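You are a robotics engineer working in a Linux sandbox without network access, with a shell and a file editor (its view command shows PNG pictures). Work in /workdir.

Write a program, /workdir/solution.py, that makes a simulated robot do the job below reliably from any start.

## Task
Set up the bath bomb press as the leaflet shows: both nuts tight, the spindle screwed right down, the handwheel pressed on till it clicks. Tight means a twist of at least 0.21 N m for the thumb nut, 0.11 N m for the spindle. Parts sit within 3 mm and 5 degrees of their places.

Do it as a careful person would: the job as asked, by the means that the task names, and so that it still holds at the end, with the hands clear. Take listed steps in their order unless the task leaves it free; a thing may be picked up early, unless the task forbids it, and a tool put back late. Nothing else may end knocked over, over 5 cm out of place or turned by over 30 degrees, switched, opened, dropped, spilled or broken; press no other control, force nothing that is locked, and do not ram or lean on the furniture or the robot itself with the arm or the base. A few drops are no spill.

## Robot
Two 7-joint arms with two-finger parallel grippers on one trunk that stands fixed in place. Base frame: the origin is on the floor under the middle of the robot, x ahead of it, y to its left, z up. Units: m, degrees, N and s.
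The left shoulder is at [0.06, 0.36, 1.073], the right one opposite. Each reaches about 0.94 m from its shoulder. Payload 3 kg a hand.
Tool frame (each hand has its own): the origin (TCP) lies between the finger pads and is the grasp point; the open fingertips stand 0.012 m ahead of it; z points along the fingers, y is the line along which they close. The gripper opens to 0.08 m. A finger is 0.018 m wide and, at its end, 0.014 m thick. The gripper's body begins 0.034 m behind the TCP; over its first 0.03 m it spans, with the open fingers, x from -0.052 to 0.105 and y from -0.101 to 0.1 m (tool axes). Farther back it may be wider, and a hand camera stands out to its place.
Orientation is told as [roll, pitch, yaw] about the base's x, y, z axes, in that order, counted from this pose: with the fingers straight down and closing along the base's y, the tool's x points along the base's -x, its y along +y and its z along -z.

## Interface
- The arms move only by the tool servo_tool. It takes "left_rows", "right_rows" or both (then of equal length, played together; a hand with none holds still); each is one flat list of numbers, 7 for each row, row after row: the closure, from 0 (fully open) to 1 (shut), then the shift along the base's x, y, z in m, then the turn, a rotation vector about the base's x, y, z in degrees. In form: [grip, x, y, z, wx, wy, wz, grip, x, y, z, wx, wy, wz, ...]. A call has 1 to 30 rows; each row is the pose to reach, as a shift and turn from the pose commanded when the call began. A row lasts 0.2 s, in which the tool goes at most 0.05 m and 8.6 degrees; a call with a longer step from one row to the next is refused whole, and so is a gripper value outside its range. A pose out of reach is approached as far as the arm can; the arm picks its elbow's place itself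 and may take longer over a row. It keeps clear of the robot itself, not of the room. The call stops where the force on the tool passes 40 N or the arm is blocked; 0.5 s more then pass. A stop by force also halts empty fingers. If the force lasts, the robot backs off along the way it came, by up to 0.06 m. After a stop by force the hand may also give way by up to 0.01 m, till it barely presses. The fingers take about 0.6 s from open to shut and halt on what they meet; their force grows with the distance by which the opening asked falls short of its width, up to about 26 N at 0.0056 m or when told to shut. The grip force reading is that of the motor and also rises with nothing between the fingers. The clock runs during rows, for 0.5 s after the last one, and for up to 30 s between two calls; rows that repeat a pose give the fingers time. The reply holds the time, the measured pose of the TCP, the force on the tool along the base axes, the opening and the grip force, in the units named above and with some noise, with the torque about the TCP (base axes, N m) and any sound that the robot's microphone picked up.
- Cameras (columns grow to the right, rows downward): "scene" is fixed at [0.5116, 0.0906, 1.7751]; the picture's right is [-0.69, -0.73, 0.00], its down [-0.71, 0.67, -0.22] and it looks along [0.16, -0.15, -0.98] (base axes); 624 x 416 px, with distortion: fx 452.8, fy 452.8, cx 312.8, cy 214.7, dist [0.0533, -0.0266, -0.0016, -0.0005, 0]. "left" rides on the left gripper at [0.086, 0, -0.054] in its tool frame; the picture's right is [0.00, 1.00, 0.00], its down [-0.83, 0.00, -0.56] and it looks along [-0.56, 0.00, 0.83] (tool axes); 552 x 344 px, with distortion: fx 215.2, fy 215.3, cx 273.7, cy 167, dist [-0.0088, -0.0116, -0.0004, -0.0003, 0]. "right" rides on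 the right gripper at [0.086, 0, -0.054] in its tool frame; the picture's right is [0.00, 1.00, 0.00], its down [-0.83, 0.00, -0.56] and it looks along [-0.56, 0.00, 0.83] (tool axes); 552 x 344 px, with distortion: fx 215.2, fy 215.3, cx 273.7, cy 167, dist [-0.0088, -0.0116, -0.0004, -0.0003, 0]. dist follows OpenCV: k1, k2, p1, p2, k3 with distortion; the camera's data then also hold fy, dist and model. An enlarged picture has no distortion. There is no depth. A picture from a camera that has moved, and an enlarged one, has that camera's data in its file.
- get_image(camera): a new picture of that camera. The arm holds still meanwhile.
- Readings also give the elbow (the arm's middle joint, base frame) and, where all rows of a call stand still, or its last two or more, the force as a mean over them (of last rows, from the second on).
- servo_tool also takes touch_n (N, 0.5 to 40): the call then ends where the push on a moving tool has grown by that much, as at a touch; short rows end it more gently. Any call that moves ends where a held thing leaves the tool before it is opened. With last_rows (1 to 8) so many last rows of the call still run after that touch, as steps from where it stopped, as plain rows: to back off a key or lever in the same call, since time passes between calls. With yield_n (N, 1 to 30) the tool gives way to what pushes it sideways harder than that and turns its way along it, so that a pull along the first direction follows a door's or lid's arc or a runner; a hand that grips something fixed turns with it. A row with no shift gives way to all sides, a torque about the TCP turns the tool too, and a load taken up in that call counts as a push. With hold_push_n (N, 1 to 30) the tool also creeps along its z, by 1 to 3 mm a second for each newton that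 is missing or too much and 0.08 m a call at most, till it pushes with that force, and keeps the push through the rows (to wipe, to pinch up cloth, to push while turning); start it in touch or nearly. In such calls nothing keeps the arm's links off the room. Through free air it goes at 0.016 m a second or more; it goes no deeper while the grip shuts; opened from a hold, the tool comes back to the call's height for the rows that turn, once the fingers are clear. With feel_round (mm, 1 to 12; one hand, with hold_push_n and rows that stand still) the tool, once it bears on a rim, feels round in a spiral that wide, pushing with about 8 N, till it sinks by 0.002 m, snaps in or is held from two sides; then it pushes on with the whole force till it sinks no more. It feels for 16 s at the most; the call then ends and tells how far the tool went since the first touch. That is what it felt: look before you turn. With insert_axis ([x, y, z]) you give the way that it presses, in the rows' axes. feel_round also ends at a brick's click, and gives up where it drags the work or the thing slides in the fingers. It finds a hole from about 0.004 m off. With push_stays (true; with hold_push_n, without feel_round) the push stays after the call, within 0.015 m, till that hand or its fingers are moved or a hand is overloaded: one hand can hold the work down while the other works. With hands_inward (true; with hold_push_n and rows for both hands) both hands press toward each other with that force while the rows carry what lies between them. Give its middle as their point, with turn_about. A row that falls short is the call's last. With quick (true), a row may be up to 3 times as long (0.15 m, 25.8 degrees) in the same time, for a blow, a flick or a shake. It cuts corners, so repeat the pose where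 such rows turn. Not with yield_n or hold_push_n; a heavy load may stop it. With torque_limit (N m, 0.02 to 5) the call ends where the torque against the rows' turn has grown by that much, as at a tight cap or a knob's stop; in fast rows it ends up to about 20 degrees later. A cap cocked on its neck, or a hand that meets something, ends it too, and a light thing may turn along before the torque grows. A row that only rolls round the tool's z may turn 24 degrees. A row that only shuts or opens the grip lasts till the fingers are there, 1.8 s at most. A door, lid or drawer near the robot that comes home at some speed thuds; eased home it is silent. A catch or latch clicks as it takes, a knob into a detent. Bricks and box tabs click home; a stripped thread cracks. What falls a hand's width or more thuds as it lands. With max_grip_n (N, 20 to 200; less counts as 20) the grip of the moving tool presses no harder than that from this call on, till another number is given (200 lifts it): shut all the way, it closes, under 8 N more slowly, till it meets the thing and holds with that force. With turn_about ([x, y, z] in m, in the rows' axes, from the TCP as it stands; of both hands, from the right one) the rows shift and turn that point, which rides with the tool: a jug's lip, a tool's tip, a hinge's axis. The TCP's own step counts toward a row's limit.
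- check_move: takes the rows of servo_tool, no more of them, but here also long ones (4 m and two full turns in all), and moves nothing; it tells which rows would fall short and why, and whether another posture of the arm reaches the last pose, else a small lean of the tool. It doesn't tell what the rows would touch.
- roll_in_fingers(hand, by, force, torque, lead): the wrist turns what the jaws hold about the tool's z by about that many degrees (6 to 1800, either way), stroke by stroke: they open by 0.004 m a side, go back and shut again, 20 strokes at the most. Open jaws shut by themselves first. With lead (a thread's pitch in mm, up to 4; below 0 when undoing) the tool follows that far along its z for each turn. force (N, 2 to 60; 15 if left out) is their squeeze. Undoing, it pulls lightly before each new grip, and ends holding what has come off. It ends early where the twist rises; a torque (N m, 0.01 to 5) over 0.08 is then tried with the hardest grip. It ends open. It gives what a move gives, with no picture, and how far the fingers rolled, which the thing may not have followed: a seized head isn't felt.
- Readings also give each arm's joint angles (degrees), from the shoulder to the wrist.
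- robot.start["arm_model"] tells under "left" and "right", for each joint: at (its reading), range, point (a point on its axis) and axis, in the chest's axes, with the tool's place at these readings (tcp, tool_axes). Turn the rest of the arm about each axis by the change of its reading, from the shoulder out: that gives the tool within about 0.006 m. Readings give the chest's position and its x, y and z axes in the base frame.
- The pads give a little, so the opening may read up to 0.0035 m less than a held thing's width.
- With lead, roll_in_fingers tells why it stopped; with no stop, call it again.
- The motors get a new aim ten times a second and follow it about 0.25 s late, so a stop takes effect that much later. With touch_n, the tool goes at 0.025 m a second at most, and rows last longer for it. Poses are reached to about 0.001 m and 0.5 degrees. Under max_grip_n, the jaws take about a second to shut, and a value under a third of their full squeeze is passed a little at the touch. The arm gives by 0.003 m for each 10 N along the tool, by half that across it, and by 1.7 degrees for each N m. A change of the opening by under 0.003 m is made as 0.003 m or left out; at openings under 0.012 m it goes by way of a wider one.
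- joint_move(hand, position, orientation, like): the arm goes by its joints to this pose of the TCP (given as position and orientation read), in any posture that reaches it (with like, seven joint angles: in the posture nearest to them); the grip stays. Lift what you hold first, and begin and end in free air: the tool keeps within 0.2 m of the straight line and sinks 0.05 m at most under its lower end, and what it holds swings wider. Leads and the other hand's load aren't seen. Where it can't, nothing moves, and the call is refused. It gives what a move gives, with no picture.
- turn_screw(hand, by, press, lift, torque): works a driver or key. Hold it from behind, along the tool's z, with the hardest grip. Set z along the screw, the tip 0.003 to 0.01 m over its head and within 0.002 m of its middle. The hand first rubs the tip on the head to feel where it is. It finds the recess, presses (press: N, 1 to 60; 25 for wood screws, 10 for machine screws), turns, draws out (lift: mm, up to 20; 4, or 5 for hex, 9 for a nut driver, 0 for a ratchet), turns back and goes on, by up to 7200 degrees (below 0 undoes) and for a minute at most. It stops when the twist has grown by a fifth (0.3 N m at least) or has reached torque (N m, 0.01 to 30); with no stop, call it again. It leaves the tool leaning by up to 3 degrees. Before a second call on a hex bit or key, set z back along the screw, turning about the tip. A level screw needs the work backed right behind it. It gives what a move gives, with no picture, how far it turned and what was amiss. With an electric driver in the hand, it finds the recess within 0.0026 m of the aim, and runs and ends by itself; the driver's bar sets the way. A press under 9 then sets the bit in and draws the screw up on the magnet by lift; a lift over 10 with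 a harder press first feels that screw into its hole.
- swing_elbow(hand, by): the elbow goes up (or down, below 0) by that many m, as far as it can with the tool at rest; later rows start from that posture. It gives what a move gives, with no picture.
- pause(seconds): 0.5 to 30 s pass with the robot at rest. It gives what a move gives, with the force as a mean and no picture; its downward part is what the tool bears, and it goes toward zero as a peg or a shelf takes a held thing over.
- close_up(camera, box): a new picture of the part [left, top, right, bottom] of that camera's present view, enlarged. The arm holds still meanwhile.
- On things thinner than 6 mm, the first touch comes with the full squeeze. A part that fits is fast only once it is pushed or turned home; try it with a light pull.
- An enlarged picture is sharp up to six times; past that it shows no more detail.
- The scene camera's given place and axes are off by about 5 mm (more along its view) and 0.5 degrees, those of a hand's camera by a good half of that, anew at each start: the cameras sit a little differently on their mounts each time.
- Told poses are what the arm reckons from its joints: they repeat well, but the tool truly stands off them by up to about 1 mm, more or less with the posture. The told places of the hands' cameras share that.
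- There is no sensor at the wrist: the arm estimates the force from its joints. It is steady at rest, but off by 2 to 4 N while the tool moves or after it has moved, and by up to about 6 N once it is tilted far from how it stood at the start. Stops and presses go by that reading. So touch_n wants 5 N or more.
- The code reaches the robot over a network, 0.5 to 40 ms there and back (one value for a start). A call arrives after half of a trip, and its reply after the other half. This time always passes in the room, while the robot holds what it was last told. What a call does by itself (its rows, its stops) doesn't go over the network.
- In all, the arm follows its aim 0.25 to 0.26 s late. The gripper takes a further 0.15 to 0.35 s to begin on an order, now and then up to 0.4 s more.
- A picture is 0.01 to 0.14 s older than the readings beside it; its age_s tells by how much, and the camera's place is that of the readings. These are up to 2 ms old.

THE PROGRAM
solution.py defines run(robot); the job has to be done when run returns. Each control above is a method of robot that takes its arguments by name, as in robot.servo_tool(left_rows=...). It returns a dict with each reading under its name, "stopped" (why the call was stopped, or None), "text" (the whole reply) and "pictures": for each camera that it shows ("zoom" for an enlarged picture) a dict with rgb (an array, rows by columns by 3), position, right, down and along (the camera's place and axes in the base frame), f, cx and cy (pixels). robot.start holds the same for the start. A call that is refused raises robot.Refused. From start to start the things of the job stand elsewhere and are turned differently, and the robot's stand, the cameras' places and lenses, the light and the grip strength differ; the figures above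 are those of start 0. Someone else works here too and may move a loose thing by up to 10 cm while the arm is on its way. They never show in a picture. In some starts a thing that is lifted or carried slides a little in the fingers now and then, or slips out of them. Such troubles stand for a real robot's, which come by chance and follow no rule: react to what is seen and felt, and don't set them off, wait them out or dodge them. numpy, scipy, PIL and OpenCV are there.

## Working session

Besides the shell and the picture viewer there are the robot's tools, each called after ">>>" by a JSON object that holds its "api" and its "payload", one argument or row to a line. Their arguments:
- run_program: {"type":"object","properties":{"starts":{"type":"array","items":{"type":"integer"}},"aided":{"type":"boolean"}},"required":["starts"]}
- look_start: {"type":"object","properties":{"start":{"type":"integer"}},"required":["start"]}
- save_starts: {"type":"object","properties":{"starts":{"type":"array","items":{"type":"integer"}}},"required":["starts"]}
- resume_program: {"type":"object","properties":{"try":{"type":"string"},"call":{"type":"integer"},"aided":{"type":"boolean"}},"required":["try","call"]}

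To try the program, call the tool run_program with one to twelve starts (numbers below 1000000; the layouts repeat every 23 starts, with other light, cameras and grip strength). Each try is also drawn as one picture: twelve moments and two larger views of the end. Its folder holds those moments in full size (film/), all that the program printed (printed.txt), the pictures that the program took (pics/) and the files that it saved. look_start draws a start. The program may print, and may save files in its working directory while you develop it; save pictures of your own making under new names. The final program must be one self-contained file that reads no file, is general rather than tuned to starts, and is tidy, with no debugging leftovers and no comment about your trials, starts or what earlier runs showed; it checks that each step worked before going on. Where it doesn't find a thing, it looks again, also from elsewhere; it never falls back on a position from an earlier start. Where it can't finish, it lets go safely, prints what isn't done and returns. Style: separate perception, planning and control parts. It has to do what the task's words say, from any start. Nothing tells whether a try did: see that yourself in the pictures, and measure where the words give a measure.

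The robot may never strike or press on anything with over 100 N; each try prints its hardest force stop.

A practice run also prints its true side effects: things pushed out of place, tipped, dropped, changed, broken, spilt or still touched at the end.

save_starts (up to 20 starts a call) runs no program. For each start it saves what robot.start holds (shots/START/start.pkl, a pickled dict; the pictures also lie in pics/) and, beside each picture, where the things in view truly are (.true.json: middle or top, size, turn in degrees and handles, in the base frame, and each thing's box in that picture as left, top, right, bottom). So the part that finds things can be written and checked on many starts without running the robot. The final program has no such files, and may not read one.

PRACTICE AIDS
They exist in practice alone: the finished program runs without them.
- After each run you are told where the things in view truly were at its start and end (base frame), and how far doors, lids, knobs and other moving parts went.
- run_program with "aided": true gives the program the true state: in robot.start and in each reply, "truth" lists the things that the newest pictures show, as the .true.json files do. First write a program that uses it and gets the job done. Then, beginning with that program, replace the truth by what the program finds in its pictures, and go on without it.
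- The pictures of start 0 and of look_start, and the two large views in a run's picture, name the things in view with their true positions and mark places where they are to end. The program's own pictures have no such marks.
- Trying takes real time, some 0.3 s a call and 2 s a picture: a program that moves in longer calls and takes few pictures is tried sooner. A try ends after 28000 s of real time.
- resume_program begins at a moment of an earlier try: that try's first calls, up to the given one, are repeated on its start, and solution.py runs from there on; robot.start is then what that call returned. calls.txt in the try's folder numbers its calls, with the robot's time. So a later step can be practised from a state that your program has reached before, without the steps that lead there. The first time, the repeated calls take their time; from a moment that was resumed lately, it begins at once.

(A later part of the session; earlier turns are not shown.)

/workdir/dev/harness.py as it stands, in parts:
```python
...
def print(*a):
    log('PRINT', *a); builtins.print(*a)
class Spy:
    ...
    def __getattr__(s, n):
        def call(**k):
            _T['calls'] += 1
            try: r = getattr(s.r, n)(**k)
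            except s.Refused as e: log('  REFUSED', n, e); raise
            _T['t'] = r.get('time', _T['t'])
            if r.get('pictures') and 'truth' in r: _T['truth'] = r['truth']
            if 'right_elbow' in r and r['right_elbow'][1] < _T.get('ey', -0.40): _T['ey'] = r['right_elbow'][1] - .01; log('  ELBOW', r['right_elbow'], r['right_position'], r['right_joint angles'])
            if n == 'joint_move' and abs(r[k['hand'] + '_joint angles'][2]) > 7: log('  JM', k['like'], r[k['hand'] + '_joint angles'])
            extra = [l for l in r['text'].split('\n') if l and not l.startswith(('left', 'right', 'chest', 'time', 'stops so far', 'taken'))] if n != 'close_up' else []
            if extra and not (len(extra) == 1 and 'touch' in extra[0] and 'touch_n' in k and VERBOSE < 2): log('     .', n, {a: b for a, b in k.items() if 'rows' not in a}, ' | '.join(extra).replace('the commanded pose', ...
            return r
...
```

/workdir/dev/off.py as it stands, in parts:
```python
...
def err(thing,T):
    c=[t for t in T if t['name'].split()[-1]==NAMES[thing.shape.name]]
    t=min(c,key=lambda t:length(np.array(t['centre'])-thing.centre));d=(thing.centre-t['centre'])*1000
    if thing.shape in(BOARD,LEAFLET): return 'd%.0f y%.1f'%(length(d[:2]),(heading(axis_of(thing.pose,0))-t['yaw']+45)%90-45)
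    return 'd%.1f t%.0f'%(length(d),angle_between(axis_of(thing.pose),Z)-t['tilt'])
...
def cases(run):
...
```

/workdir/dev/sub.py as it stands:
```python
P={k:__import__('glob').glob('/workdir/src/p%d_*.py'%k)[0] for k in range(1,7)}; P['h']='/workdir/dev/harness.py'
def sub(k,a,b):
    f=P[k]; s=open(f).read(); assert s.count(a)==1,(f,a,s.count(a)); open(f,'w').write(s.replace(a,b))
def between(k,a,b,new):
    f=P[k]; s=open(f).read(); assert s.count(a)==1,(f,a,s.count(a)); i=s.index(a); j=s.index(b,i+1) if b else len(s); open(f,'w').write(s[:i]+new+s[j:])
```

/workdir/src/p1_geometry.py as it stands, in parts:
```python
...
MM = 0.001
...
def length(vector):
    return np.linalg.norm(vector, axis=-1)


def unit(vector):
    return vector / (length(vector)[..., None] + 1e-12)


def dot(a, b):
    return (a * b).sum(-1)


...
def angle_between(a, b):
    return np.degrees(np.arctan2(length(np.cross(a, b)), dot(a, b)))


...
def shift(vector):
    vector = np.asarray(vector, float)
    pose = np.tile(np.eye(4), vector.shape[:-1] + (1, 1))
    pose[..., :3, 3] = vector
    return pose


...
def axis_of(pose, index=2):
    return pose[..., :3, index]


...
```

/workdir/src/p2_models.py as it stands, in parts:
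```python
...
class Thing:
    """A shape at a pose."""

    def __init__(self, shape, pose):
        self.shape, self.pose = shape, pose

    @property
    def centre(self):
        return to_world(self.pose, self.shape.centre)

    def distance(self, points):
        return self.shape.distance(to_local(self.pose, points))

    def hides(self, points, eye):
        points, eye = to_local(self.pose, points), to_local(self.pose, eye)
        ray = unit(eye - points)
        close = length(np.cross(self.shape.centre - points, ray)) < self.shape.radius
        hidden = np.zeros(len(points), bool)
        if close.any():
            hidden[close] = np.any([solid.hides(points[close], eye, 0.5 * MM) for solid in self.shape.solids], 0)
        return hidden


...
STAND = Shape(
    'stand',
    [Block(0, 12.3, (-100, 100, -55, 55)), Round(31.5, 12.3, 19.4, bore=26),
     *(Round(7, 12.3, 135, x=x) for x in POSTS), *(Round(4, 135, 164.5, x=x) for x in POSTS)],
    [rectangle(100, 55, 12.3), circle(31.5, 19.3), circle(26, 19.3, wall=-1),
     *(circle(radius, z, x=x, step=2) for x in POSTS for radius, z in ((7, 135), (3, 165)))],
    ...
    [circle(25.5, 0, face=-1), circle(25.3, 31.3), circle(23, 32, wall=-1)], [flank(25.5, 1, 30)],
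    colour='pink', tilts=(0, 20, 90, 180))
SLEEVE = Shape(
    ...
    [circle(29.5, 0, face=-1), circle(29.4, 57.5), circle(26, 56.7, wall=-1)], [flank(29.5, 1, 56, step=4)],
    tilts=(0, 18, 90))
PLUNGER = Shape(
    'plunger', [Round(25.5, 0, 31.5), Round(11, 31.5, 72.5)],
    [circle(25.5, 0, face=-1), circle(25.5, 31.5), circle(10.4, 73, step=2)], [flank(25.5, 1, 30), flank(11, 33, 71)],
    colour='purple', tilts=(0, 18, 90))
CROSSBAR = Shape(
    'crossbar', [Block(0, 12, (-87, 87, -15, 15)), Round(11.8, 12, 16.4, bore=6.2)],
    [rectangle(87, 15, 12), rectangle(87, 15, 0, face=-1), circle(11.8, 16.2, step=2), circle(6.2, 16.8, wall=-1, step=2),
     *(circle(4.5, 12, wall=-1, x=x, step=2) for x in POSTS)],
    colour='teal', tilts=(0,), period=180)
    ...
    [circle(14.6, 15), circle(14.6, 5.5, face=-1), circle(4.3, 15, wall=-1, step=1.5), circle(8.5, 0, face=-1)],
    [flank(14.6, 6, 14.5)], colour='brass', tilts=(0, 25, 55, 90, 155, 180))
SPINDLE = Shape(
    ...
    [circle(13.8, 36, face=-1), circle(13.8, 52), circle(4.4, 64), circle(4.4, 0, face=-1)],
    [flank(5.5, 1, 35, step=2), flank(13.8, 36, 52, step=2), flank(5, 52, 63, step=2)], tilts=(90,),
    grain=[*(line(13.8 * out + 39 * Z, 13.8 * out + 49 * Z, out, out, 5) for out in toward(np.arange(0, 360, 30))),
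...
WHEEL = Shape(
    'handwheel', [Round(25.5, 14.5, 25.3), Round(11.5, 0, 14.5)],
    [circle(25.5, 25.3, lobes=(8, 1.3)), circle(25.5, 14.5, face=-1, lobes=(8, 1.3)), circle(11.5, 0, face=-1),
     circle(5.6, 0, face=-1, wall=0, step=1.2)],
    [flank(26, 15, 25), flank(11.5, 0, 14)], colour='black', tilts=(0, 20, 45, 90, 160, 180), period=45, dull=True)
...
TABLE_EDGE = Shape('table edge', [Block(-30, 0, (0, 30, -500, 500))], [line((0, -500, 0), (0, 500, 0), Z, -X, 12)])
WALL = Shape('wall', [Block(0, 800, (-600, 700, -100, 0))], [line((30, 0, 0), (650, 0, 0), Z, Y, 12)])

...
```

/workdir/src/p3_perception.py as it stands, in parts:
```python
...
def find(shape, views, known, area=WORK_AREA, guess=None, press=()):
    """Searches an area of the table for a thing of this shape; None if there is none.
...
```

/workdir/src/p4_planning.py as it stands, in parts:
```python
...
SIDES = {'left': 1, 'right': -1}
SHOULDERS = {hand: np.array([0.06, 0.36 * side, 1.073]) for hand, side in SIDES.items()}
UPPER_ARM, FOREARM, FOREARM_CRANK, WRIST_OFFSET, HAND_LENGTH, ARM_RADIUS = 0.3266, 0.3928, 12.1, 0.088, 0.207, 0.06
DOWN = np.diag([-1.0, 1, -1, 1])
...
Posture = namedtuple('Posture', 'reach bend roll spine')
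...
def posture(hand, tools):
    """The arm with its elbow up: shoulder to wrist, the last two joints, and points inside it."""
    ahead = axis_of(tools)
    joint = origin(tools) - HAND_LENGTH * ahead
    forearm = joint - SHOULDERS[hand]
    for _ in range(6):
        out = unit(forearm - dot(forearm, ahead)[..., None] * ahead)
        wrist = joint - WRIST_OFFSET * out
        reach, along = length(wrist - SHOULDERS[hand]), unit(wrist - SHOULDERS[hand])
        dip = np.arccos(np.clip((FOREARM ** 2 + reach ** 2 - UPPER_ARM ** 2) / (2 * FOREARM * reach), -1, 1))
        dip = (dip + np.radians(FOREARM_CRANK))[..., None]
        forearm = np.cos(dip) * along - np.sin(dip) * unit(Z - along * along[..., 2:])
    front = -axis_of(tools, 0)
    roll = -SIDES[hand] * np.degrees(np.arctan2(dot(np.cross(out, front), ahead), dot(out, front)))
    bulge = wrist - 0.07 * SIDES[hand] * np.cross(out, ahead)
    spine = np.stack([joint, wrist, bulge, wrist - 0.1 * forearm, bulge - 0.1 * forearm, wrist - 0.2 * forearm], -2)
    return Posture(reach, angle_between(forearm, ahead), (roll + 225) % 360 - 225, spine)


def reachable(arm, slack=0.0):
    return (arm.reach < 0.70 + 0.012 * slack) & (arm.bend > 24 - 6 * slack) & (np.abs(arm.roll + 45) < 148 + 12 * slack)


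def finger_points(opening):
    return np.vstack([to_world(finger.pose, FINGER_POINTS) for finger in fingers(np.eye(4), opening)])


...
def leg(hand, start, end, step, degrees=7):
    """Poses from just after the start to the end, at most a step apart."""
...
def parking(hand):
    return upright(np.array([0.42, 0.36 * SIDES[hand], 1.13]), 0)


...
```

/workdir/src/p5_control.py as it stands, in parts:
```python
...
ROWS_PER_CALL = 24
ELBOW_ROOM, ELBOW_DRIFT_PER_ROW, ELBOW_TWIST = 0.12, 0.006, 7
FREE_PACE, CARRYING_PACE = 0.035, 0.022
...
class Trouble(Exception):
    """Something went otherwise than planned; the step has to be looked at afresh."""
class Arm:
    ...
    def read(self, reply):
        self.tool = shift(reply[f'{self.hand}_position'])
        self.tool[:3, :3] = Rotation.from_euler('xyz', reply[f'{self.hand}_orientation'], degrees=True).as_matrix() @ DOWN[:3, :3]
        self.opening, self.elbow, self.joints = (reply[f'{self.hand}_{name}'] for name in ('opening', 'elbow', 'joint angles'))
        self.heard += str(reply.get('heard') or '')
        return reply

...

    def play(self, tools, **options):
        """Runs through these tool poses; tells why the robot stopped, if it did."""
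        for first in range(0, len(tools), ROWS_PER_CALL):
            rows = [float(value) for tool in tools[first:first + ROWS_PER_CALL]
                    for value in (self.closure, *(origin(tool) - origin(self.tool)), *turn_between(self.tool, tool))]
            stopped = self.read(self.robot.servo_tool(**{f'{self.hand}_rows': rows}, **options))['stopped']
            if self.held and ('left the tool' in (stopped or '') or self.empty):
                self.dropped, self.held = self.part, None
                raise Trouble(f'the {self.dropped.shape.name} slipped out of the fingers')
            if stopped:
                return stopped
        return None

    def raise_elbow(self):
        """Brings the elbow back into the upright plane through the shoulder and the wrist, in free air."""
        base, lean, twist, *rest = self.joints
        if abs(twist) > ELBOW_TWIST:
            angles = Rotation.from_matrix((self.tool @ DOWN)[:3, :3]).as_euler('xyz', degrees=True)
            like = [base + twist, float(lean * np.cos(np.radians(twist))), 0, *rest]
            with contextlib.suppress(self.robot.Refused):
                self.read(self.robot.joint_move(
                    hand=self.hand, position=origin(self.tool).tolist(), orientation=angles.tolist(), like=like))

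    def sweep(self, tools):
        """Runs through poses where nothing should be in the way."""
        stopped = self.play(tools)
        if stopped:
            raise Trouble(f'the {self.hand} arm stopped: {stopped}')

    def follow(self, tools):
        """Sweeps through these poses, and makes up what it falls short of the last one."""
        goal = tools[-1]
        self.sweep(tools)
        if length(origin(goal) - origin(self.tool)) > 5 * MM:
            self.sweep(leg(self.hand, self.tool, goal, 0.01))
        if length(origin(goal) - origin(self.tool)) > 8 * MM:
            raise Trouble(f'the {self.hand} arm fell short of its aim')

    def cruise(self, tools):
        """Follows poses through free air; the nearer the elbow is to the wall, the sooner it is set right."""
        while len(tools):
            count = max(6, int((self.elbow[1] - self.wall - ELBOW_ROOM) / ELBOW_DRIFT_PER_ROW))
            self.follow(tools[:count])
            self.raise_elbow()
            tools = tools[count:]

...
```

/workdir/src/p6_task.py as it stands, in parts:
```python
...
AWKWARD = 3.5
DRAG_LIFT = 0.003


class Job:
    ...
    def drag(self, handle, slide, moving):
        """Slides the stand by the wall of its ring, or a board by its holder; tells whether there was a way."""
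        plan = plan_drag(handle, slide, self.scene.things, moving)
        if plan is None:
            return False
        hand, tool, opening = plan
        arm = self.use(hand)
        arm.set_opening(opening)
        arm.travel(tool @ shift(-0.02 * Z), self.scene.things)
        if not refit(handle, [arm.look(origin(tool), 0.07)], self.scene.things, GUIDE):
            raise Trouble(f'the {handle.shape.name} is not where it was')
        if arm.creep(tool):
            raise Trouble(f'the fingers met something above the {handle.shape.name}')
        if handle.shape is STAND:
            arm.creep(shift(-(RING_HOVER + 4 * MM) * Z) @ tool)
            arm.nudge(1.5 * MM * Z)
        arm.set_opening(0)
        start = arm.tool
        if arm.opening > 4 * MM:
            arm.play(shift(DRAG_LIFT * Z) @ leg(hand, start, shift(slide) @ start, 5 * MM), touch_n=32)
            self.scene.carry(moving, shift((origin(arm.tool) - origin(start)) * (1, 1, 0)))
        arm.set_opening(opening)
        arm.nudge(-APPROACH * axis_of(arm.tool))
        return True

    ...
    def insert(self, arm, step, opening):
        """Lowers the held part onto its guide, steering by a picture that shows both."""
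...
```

View /tmp/m.png

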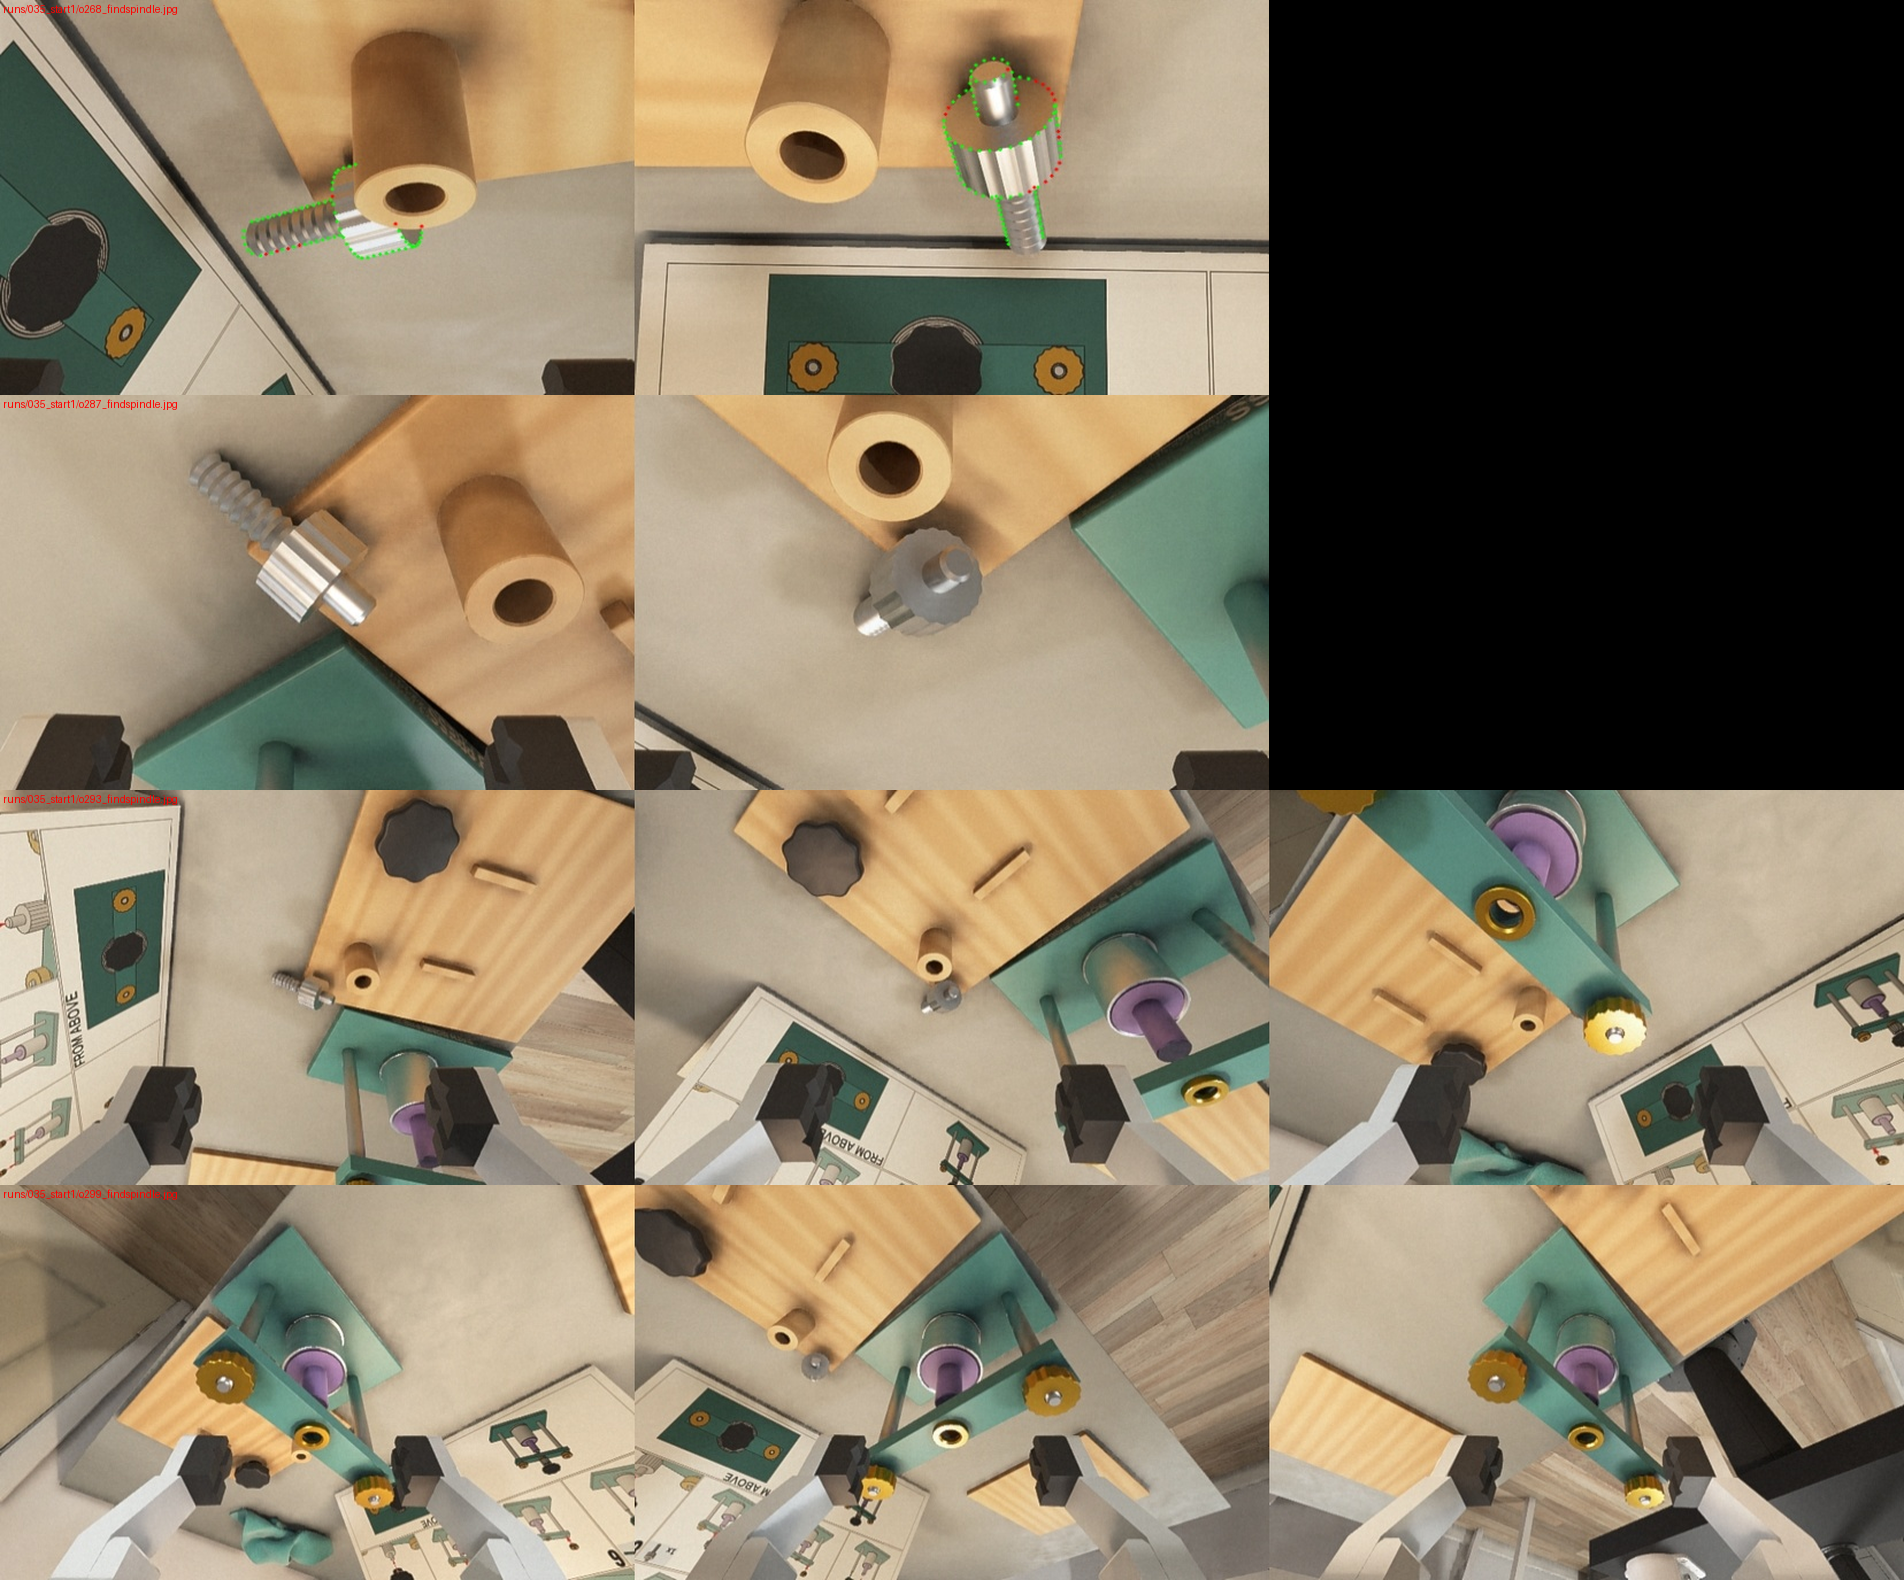

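```bash
cd /workdir && cat > /tmp/e4.py <<'E'
import sys; sys.path.insert(0,'dev')
from sub import *
sub(2,"tilts=(90,),","tilts=(60, 75, 90, 105),")
sub(2,"colour='pink', tilts=(0, 20, 90, 180))","colour='pink', tilts=(0, 20, 70, 90, 110, 160, 180))")
sub(2,"    tilts=(0, 18, 90))\nPLUNGER","    tilts=(0, 18, 75, 90))\nPLUNGER")
sub(2,"colour='purple', tilts=(0, 18, 90))","colour='purple', tilts=(0, 18, 70, 90, 110))")
sub(2,"tilts=(0, 25, 55, 90, 155, 180))","tilts=(0, 25, 55, 90, 125, 155, 180))")
sub(2,"(-600, 700, -100, 0)","(-900, 700, -100, 0)")
between(4,"    forearm = joint - SHOULDERS[hand]\n","def finger_points(",'''    forearm = joint - SHOULDERS[hand]
    for _ in range(6):
        out = unit(forearm - dot(forearm, ahead)[..., None] * ahead)
        wrist = joint - WRIST_OFFSET * out
        reach, along = length(wrist - SHOULDERS[hand]), unit(wrist - SHOULDERS[hand])
        up = unit(Z - along * along[..., 2:])
        dip = np.arccos(np.clip((FOREARM ** 2 + reach ** 2 - UPPER_ARM ** 2) / (2 * FOREARM * reach), -1, 1))[..., None]
        forearm = np.cos(dip + FOREARM_CRANK) * along - np.sin(dip + FOREARM_CRANK) * up
    front = -axis_of(tools, 0)
    roll = -SIDES[hand] * np.degrees(np.arctan2(dot(np.cross(out, front), ahead), dot(out, front)))
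    bulge = wrist - 0.07 * SIDES[hand] * np.cross(out, ahead)
    elbow = wrist - FOREARM * (np.cos(dip) * along - np.sin(dip) * up) + 0.04 * SIDES[hand] * np.cross(up, along)
    spine = np.stack([joint, wrist, bulge, wrist - 0.1 * forearm, bulge - 0.1 * forearm, wrist - 0.2 * forearm, elbow], -2)
    return Posture(reach, angle_between(forearm, ahead), (roll + 225) % 360 - 225, spine)


def reachable(arm, slack=0.0):
    return ((arm.reach > 0.35 - 0.03 * slack) & (arm.reach < 0.70 + 0.012 * slack)
            & (arm.bend > 24 - 6 * slack) & (np.abs(arm.roll + 45) < 148 + 12 * slack))


''')
sub(4,"UPPER_ARM, FOREARM, FOREARM_CRANK, WRIST_OFFSET, HAND_LENGTH, ARM_RADIUS = 0.3266, 0.3928, 12.1, 0.088, 0.207, 0.06","UPPER_ARM, FOREARM, WRIST_OFFSET, HAND_LENGTH, ARM_RADIUS = 0.3266, 0.3928, 0.088, 0.207, 0.06\nFOREARM_CRANK = np.radians(12.1)")
sub(5,"ELBOW_ROOM, ELBOW_DRIFT_PER_ROW, ELBOW_TWIST = 0.12, 0.006, 7","ELBOW_ROOM, ELBOW_DRIFT_PER_ROW = 0.135, 0.006")
sub(5,"        if abs(twist) > ELBOW_TWIST:\n","        if abs(twist) > (2 if self.elbow_room < 0.03 else 12):\n")
sub(5,"            count = max(6, int((self.elbow[1] - self.wall - ELBOW_ROOM) / ELBOW_DRIFT_PER_ROW))\n","            count = max(3, int(self.elbow_room / ELBOW_DRIFT_PER_ROW))\n")
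sub(5,"    def play(self",'''    @property
    def elbow_room(self):
        return self.elbow[1] - self.wall - ELBOW_ROOM

    def play(self''')
between(5,"    def sweep(self, tools):","    def follow(",'''    def sweep(self, tools):
        """Runs through poses where nothing should be in the way; backs off if something is."""
        start, stopped = self.tool, self.play(tools)
        if stopped:
            self.play(leg(self.hand, self.tool, start, 0.01, 3)[:4])
            raise Trouble(f'the {self.hand} arm stopped: {stopped}')

''')
sub(6,"arm.play(shift(DRAG_LIFT * Z) @ leg(","lift = (3 if handle.shape is STAND else 1) * MM * Z\n            arm.play(shift(lift) @ leg(")
sub(6,"DRAG_LIFT = 0.003\n","")
sub('h',"if n == 'joint_move' and abs(r[k['hand'] + '_joint angles'][2]) > 7:","if n == 'joint_move' and abs(r[k['hand'] + '_joint angles'][2]) > 15:")
sub('h',"_T.get('ey', -0.40)","_T.get('ey', -0.385)")
E
python /tmp/e4.py; cat > /tmp/t.py <<'E'
exec(open('/workdir/dev/off.py').read())
for h in SIDES: p=posture(h,parking(h)); print(h,p.reach,p.spine[-1])
t=shift([0.7477,-0.1721,1.0])@DOWN; print(posture('right',t).spine[-1], 'elbow read 0.294 -0.297 1.29')
for run in sys.argv[1:]:
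    if not os.path.exists('/workdir/runs/'+run+'/cases.pkl'): continue
    for c in cases(run):
        if c['kind']=='find' and c['S'].tilts and c['S'] not in (CROSSBAR,WHEEL) and (run!='035_start1' or c['o']<312):
            t0=time.time(); r=find(c['S'],c['V'](),c['K'],*c['args'])
            e=r and err(r,c['truth'])
            bad = r is None or float(e.split()[0][1:])>2.5 or abs(float(e.split()[1][1:]))>6
            print(run,c['o'],c['shape'],len(c['views']),e,r and round(angle_between(axis_of(r.pose),Z)),'%.0fs'%(time.time()-t0),'<<<' if bad else '',flush=True)
E
(timeout 560 python /tmp/t.py 035_start1 035_start6 031_start3 > /tmp/a.txt 2>&1 & timeout 560 python /tmp/t.py 035_start4 035_start9 031_start11 031_start8 > /tmp/b.txt 2>&1; wait); head -3 /tmp/a.txt; cat /tmp/a.txt /tmp/b.txt | grep -c . ; grep -h "<<<\|spindle\|Error" /tmp/a.txt /tmp/b.txt
```

```text
left 0.37905144769549465 [-0.0587  0.4     1.3773]
right 0.37905144769549465 [-0.0587 -0.4     1.3773]
[ 0.3036 -0.3349  1.2928] elbow read 0.294 -0.297 1.29
123
035_start1 97 spindle 3 d0.5 t1 91 3s 
035_start1 268 spindle 2 d1.4 t-0 90 1s 
035_start1 287 spindle 2 d1.3 t0 60 1s 
035_start1 293 spindle 3 d0.9 t1 61 2s 
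035_start1 299 spindle 3 None None 2s <<<
035_start1 305 spindle 3 d0.9 t0 60 1s 
035_start1 311 spindle 3 d0.7 t-0 60 4s 
035_start6 99 spindle 3 d1.1 t-0 90 3s 
035_start6 310 spindle 2 d0.9 t0 90 1s 
035_start6 318 spindle 2 d0.6 t3 93 1s 
031_start3 101 spindle 3 None None 2s <<<
031_start3 107 spindle 3 None None 2s <<<
031_start3 279 spindle 3 None None 5s <<<
031_start3 285 spindle 3 None None 3s <<<
031_start3 291 spindle 3 None None 9s <<<
031_start3 297 spindle 3 None None 9s <<<
031_start3 303 spindle 3 None None 9s <<<
031_start3 309 spindle 3 None None 7s <<<
031_start3 315 spindle 3 None None 6s <<<
031_start3 321 spindle 3 None None 6s <<<
031_start3 327 spindle 3 d0.9 t0 92 1s 
031_start3 334 spindle 2 d0.5 t0 92 1s 
031_start3 353 spindle 2 d0.7 t-0 90 1s 
031_start3 361 spindle 2 d1.0 t-0 77 1s 
035_start4 100 spindle 3 d5.3 t-14 76 3s <<<
035_start4 330 spindle 2 d0.7 t-0 90 1s 
035_start4 338 spindle 2 d0.7 t0 90 1s 
035_start9 100 spindle 3 None None 2s <<<
035_start9 249 spindle 2 d5.1 t16 106 1s <<<
035_start9 257 spindle 2 None None 1s <<<
031_start11 99 spindle 3 d0.8 t-1 93 1s 
031_start11 312 spindle 2 d0.5 t-1 93 1s 
031_start11 331 spindle 2 d0.2 t-0 90 1s 
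031_start11 339 spindle 2 d0.3 t0 90 1s 
031_start8 100 spindle 3 d1.7 t-1 89 1s 
031_start8 315 spindle 2 d0.7 t-0 90 1s 
031_start8 323 spindle 2 d1.6 t-0 90 1s 
```

```bash
cd /workdir && ls && ls runs | tail -20 && cat /tmp/t.py && cat build && wc -l src/*
```

```text
build
dev
last
mont.py
pics
runs
shots
show
solution.py
src
start0
tr
028_start2
028_start6
028_start9
029_start0
029_start9
030_start0
030_start5
030_start6
030_start7
031_start1
031_start11
031_start3
031_start8
032_start1
033_start1
034_start1
035_start1
035_start4
035_start6
035_start9
exec(open('/workdir/dev/off.py').read())
for h in SIDES: p=posture(h,parking(h)); print(h,p.reach,p.spine[-1])
t=shift([0.7477,-0.1721,1.0])@DOWN; print(posture('right',t).spine[-1], 'elbow read 0.294 -0.297 1.29')
for run in sys.argv[1:]:
    if not os.path.exists('/workdir/runs/'+run+'/cases.pkl'): continue
    for c in cases(run):
        if c['kind']=='find' and c['S'].tilts and c['S'] not in (CROSSBAR,WHEEL) and (run!='035_start1' or c['o']<312):
            t0=time.time(); r=find(c['S'],c['V'](),c['K'],*c['args'])
            e=r and err(r,c['truth'])
            bad = r is None or float(e.split()[0][1:])>2.5 or abs(float(e.split()[1][1:]))>6
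            print(run,c['o'],c['shape'],len(c['views']),e,r and round(angle_between(axis_of(r.pose),Z)),'%.0fs'%(time.time()-t0),'<<<' if bad else '',flush=True)
#!/usr/bin/env python
"""build [final | RESUME=path STOP=n EXTRA=file]"""
import sys,glob
src='\n\n'.join(open(f).read().rstrip('\n')+'\n' for f in sorted(glob.glob('/workdir/src/p*.py')))
if 'final' not in sys.argv:
    o=dict(a.split('=',1) for a in sys.argv[1:])
    extra=open(o['EXTRA']).read() if 'EXTRA' in o else ''
    extra=extra.replace("exec(open('/workdir/dev/fast.py').read(), globals())",open('/workdir/dev/fast.py').read()).replace('SEED',o.get('SEED','0')).replace('PROB',o.get('PROB','0.45'))
    if 'STOP' in o: extra+='\ndel STEPS[%s:]'%o['STOP']
    src+='\nRESUME=%r\nVERBOSE=%s\nEXTRA=%r\nATTEMPTS=%s\n'%(o.get('RESUME'),o.get('V',1),extra,o.get('ATTEMPTS','ATTEMPTS'))+open('/workdir/dev/harness.py').read()
compile(src,'solution.py','exec');open('/workdir/solution.py','w').write(src)
   191 src/p1_geometry.py
   167 src/p2_models.py
   540 src/p3_perception.py
   460 src/p4_planning.py
   167 src/p5_control.py
   508 src/p6_task.py
  2033 total
```

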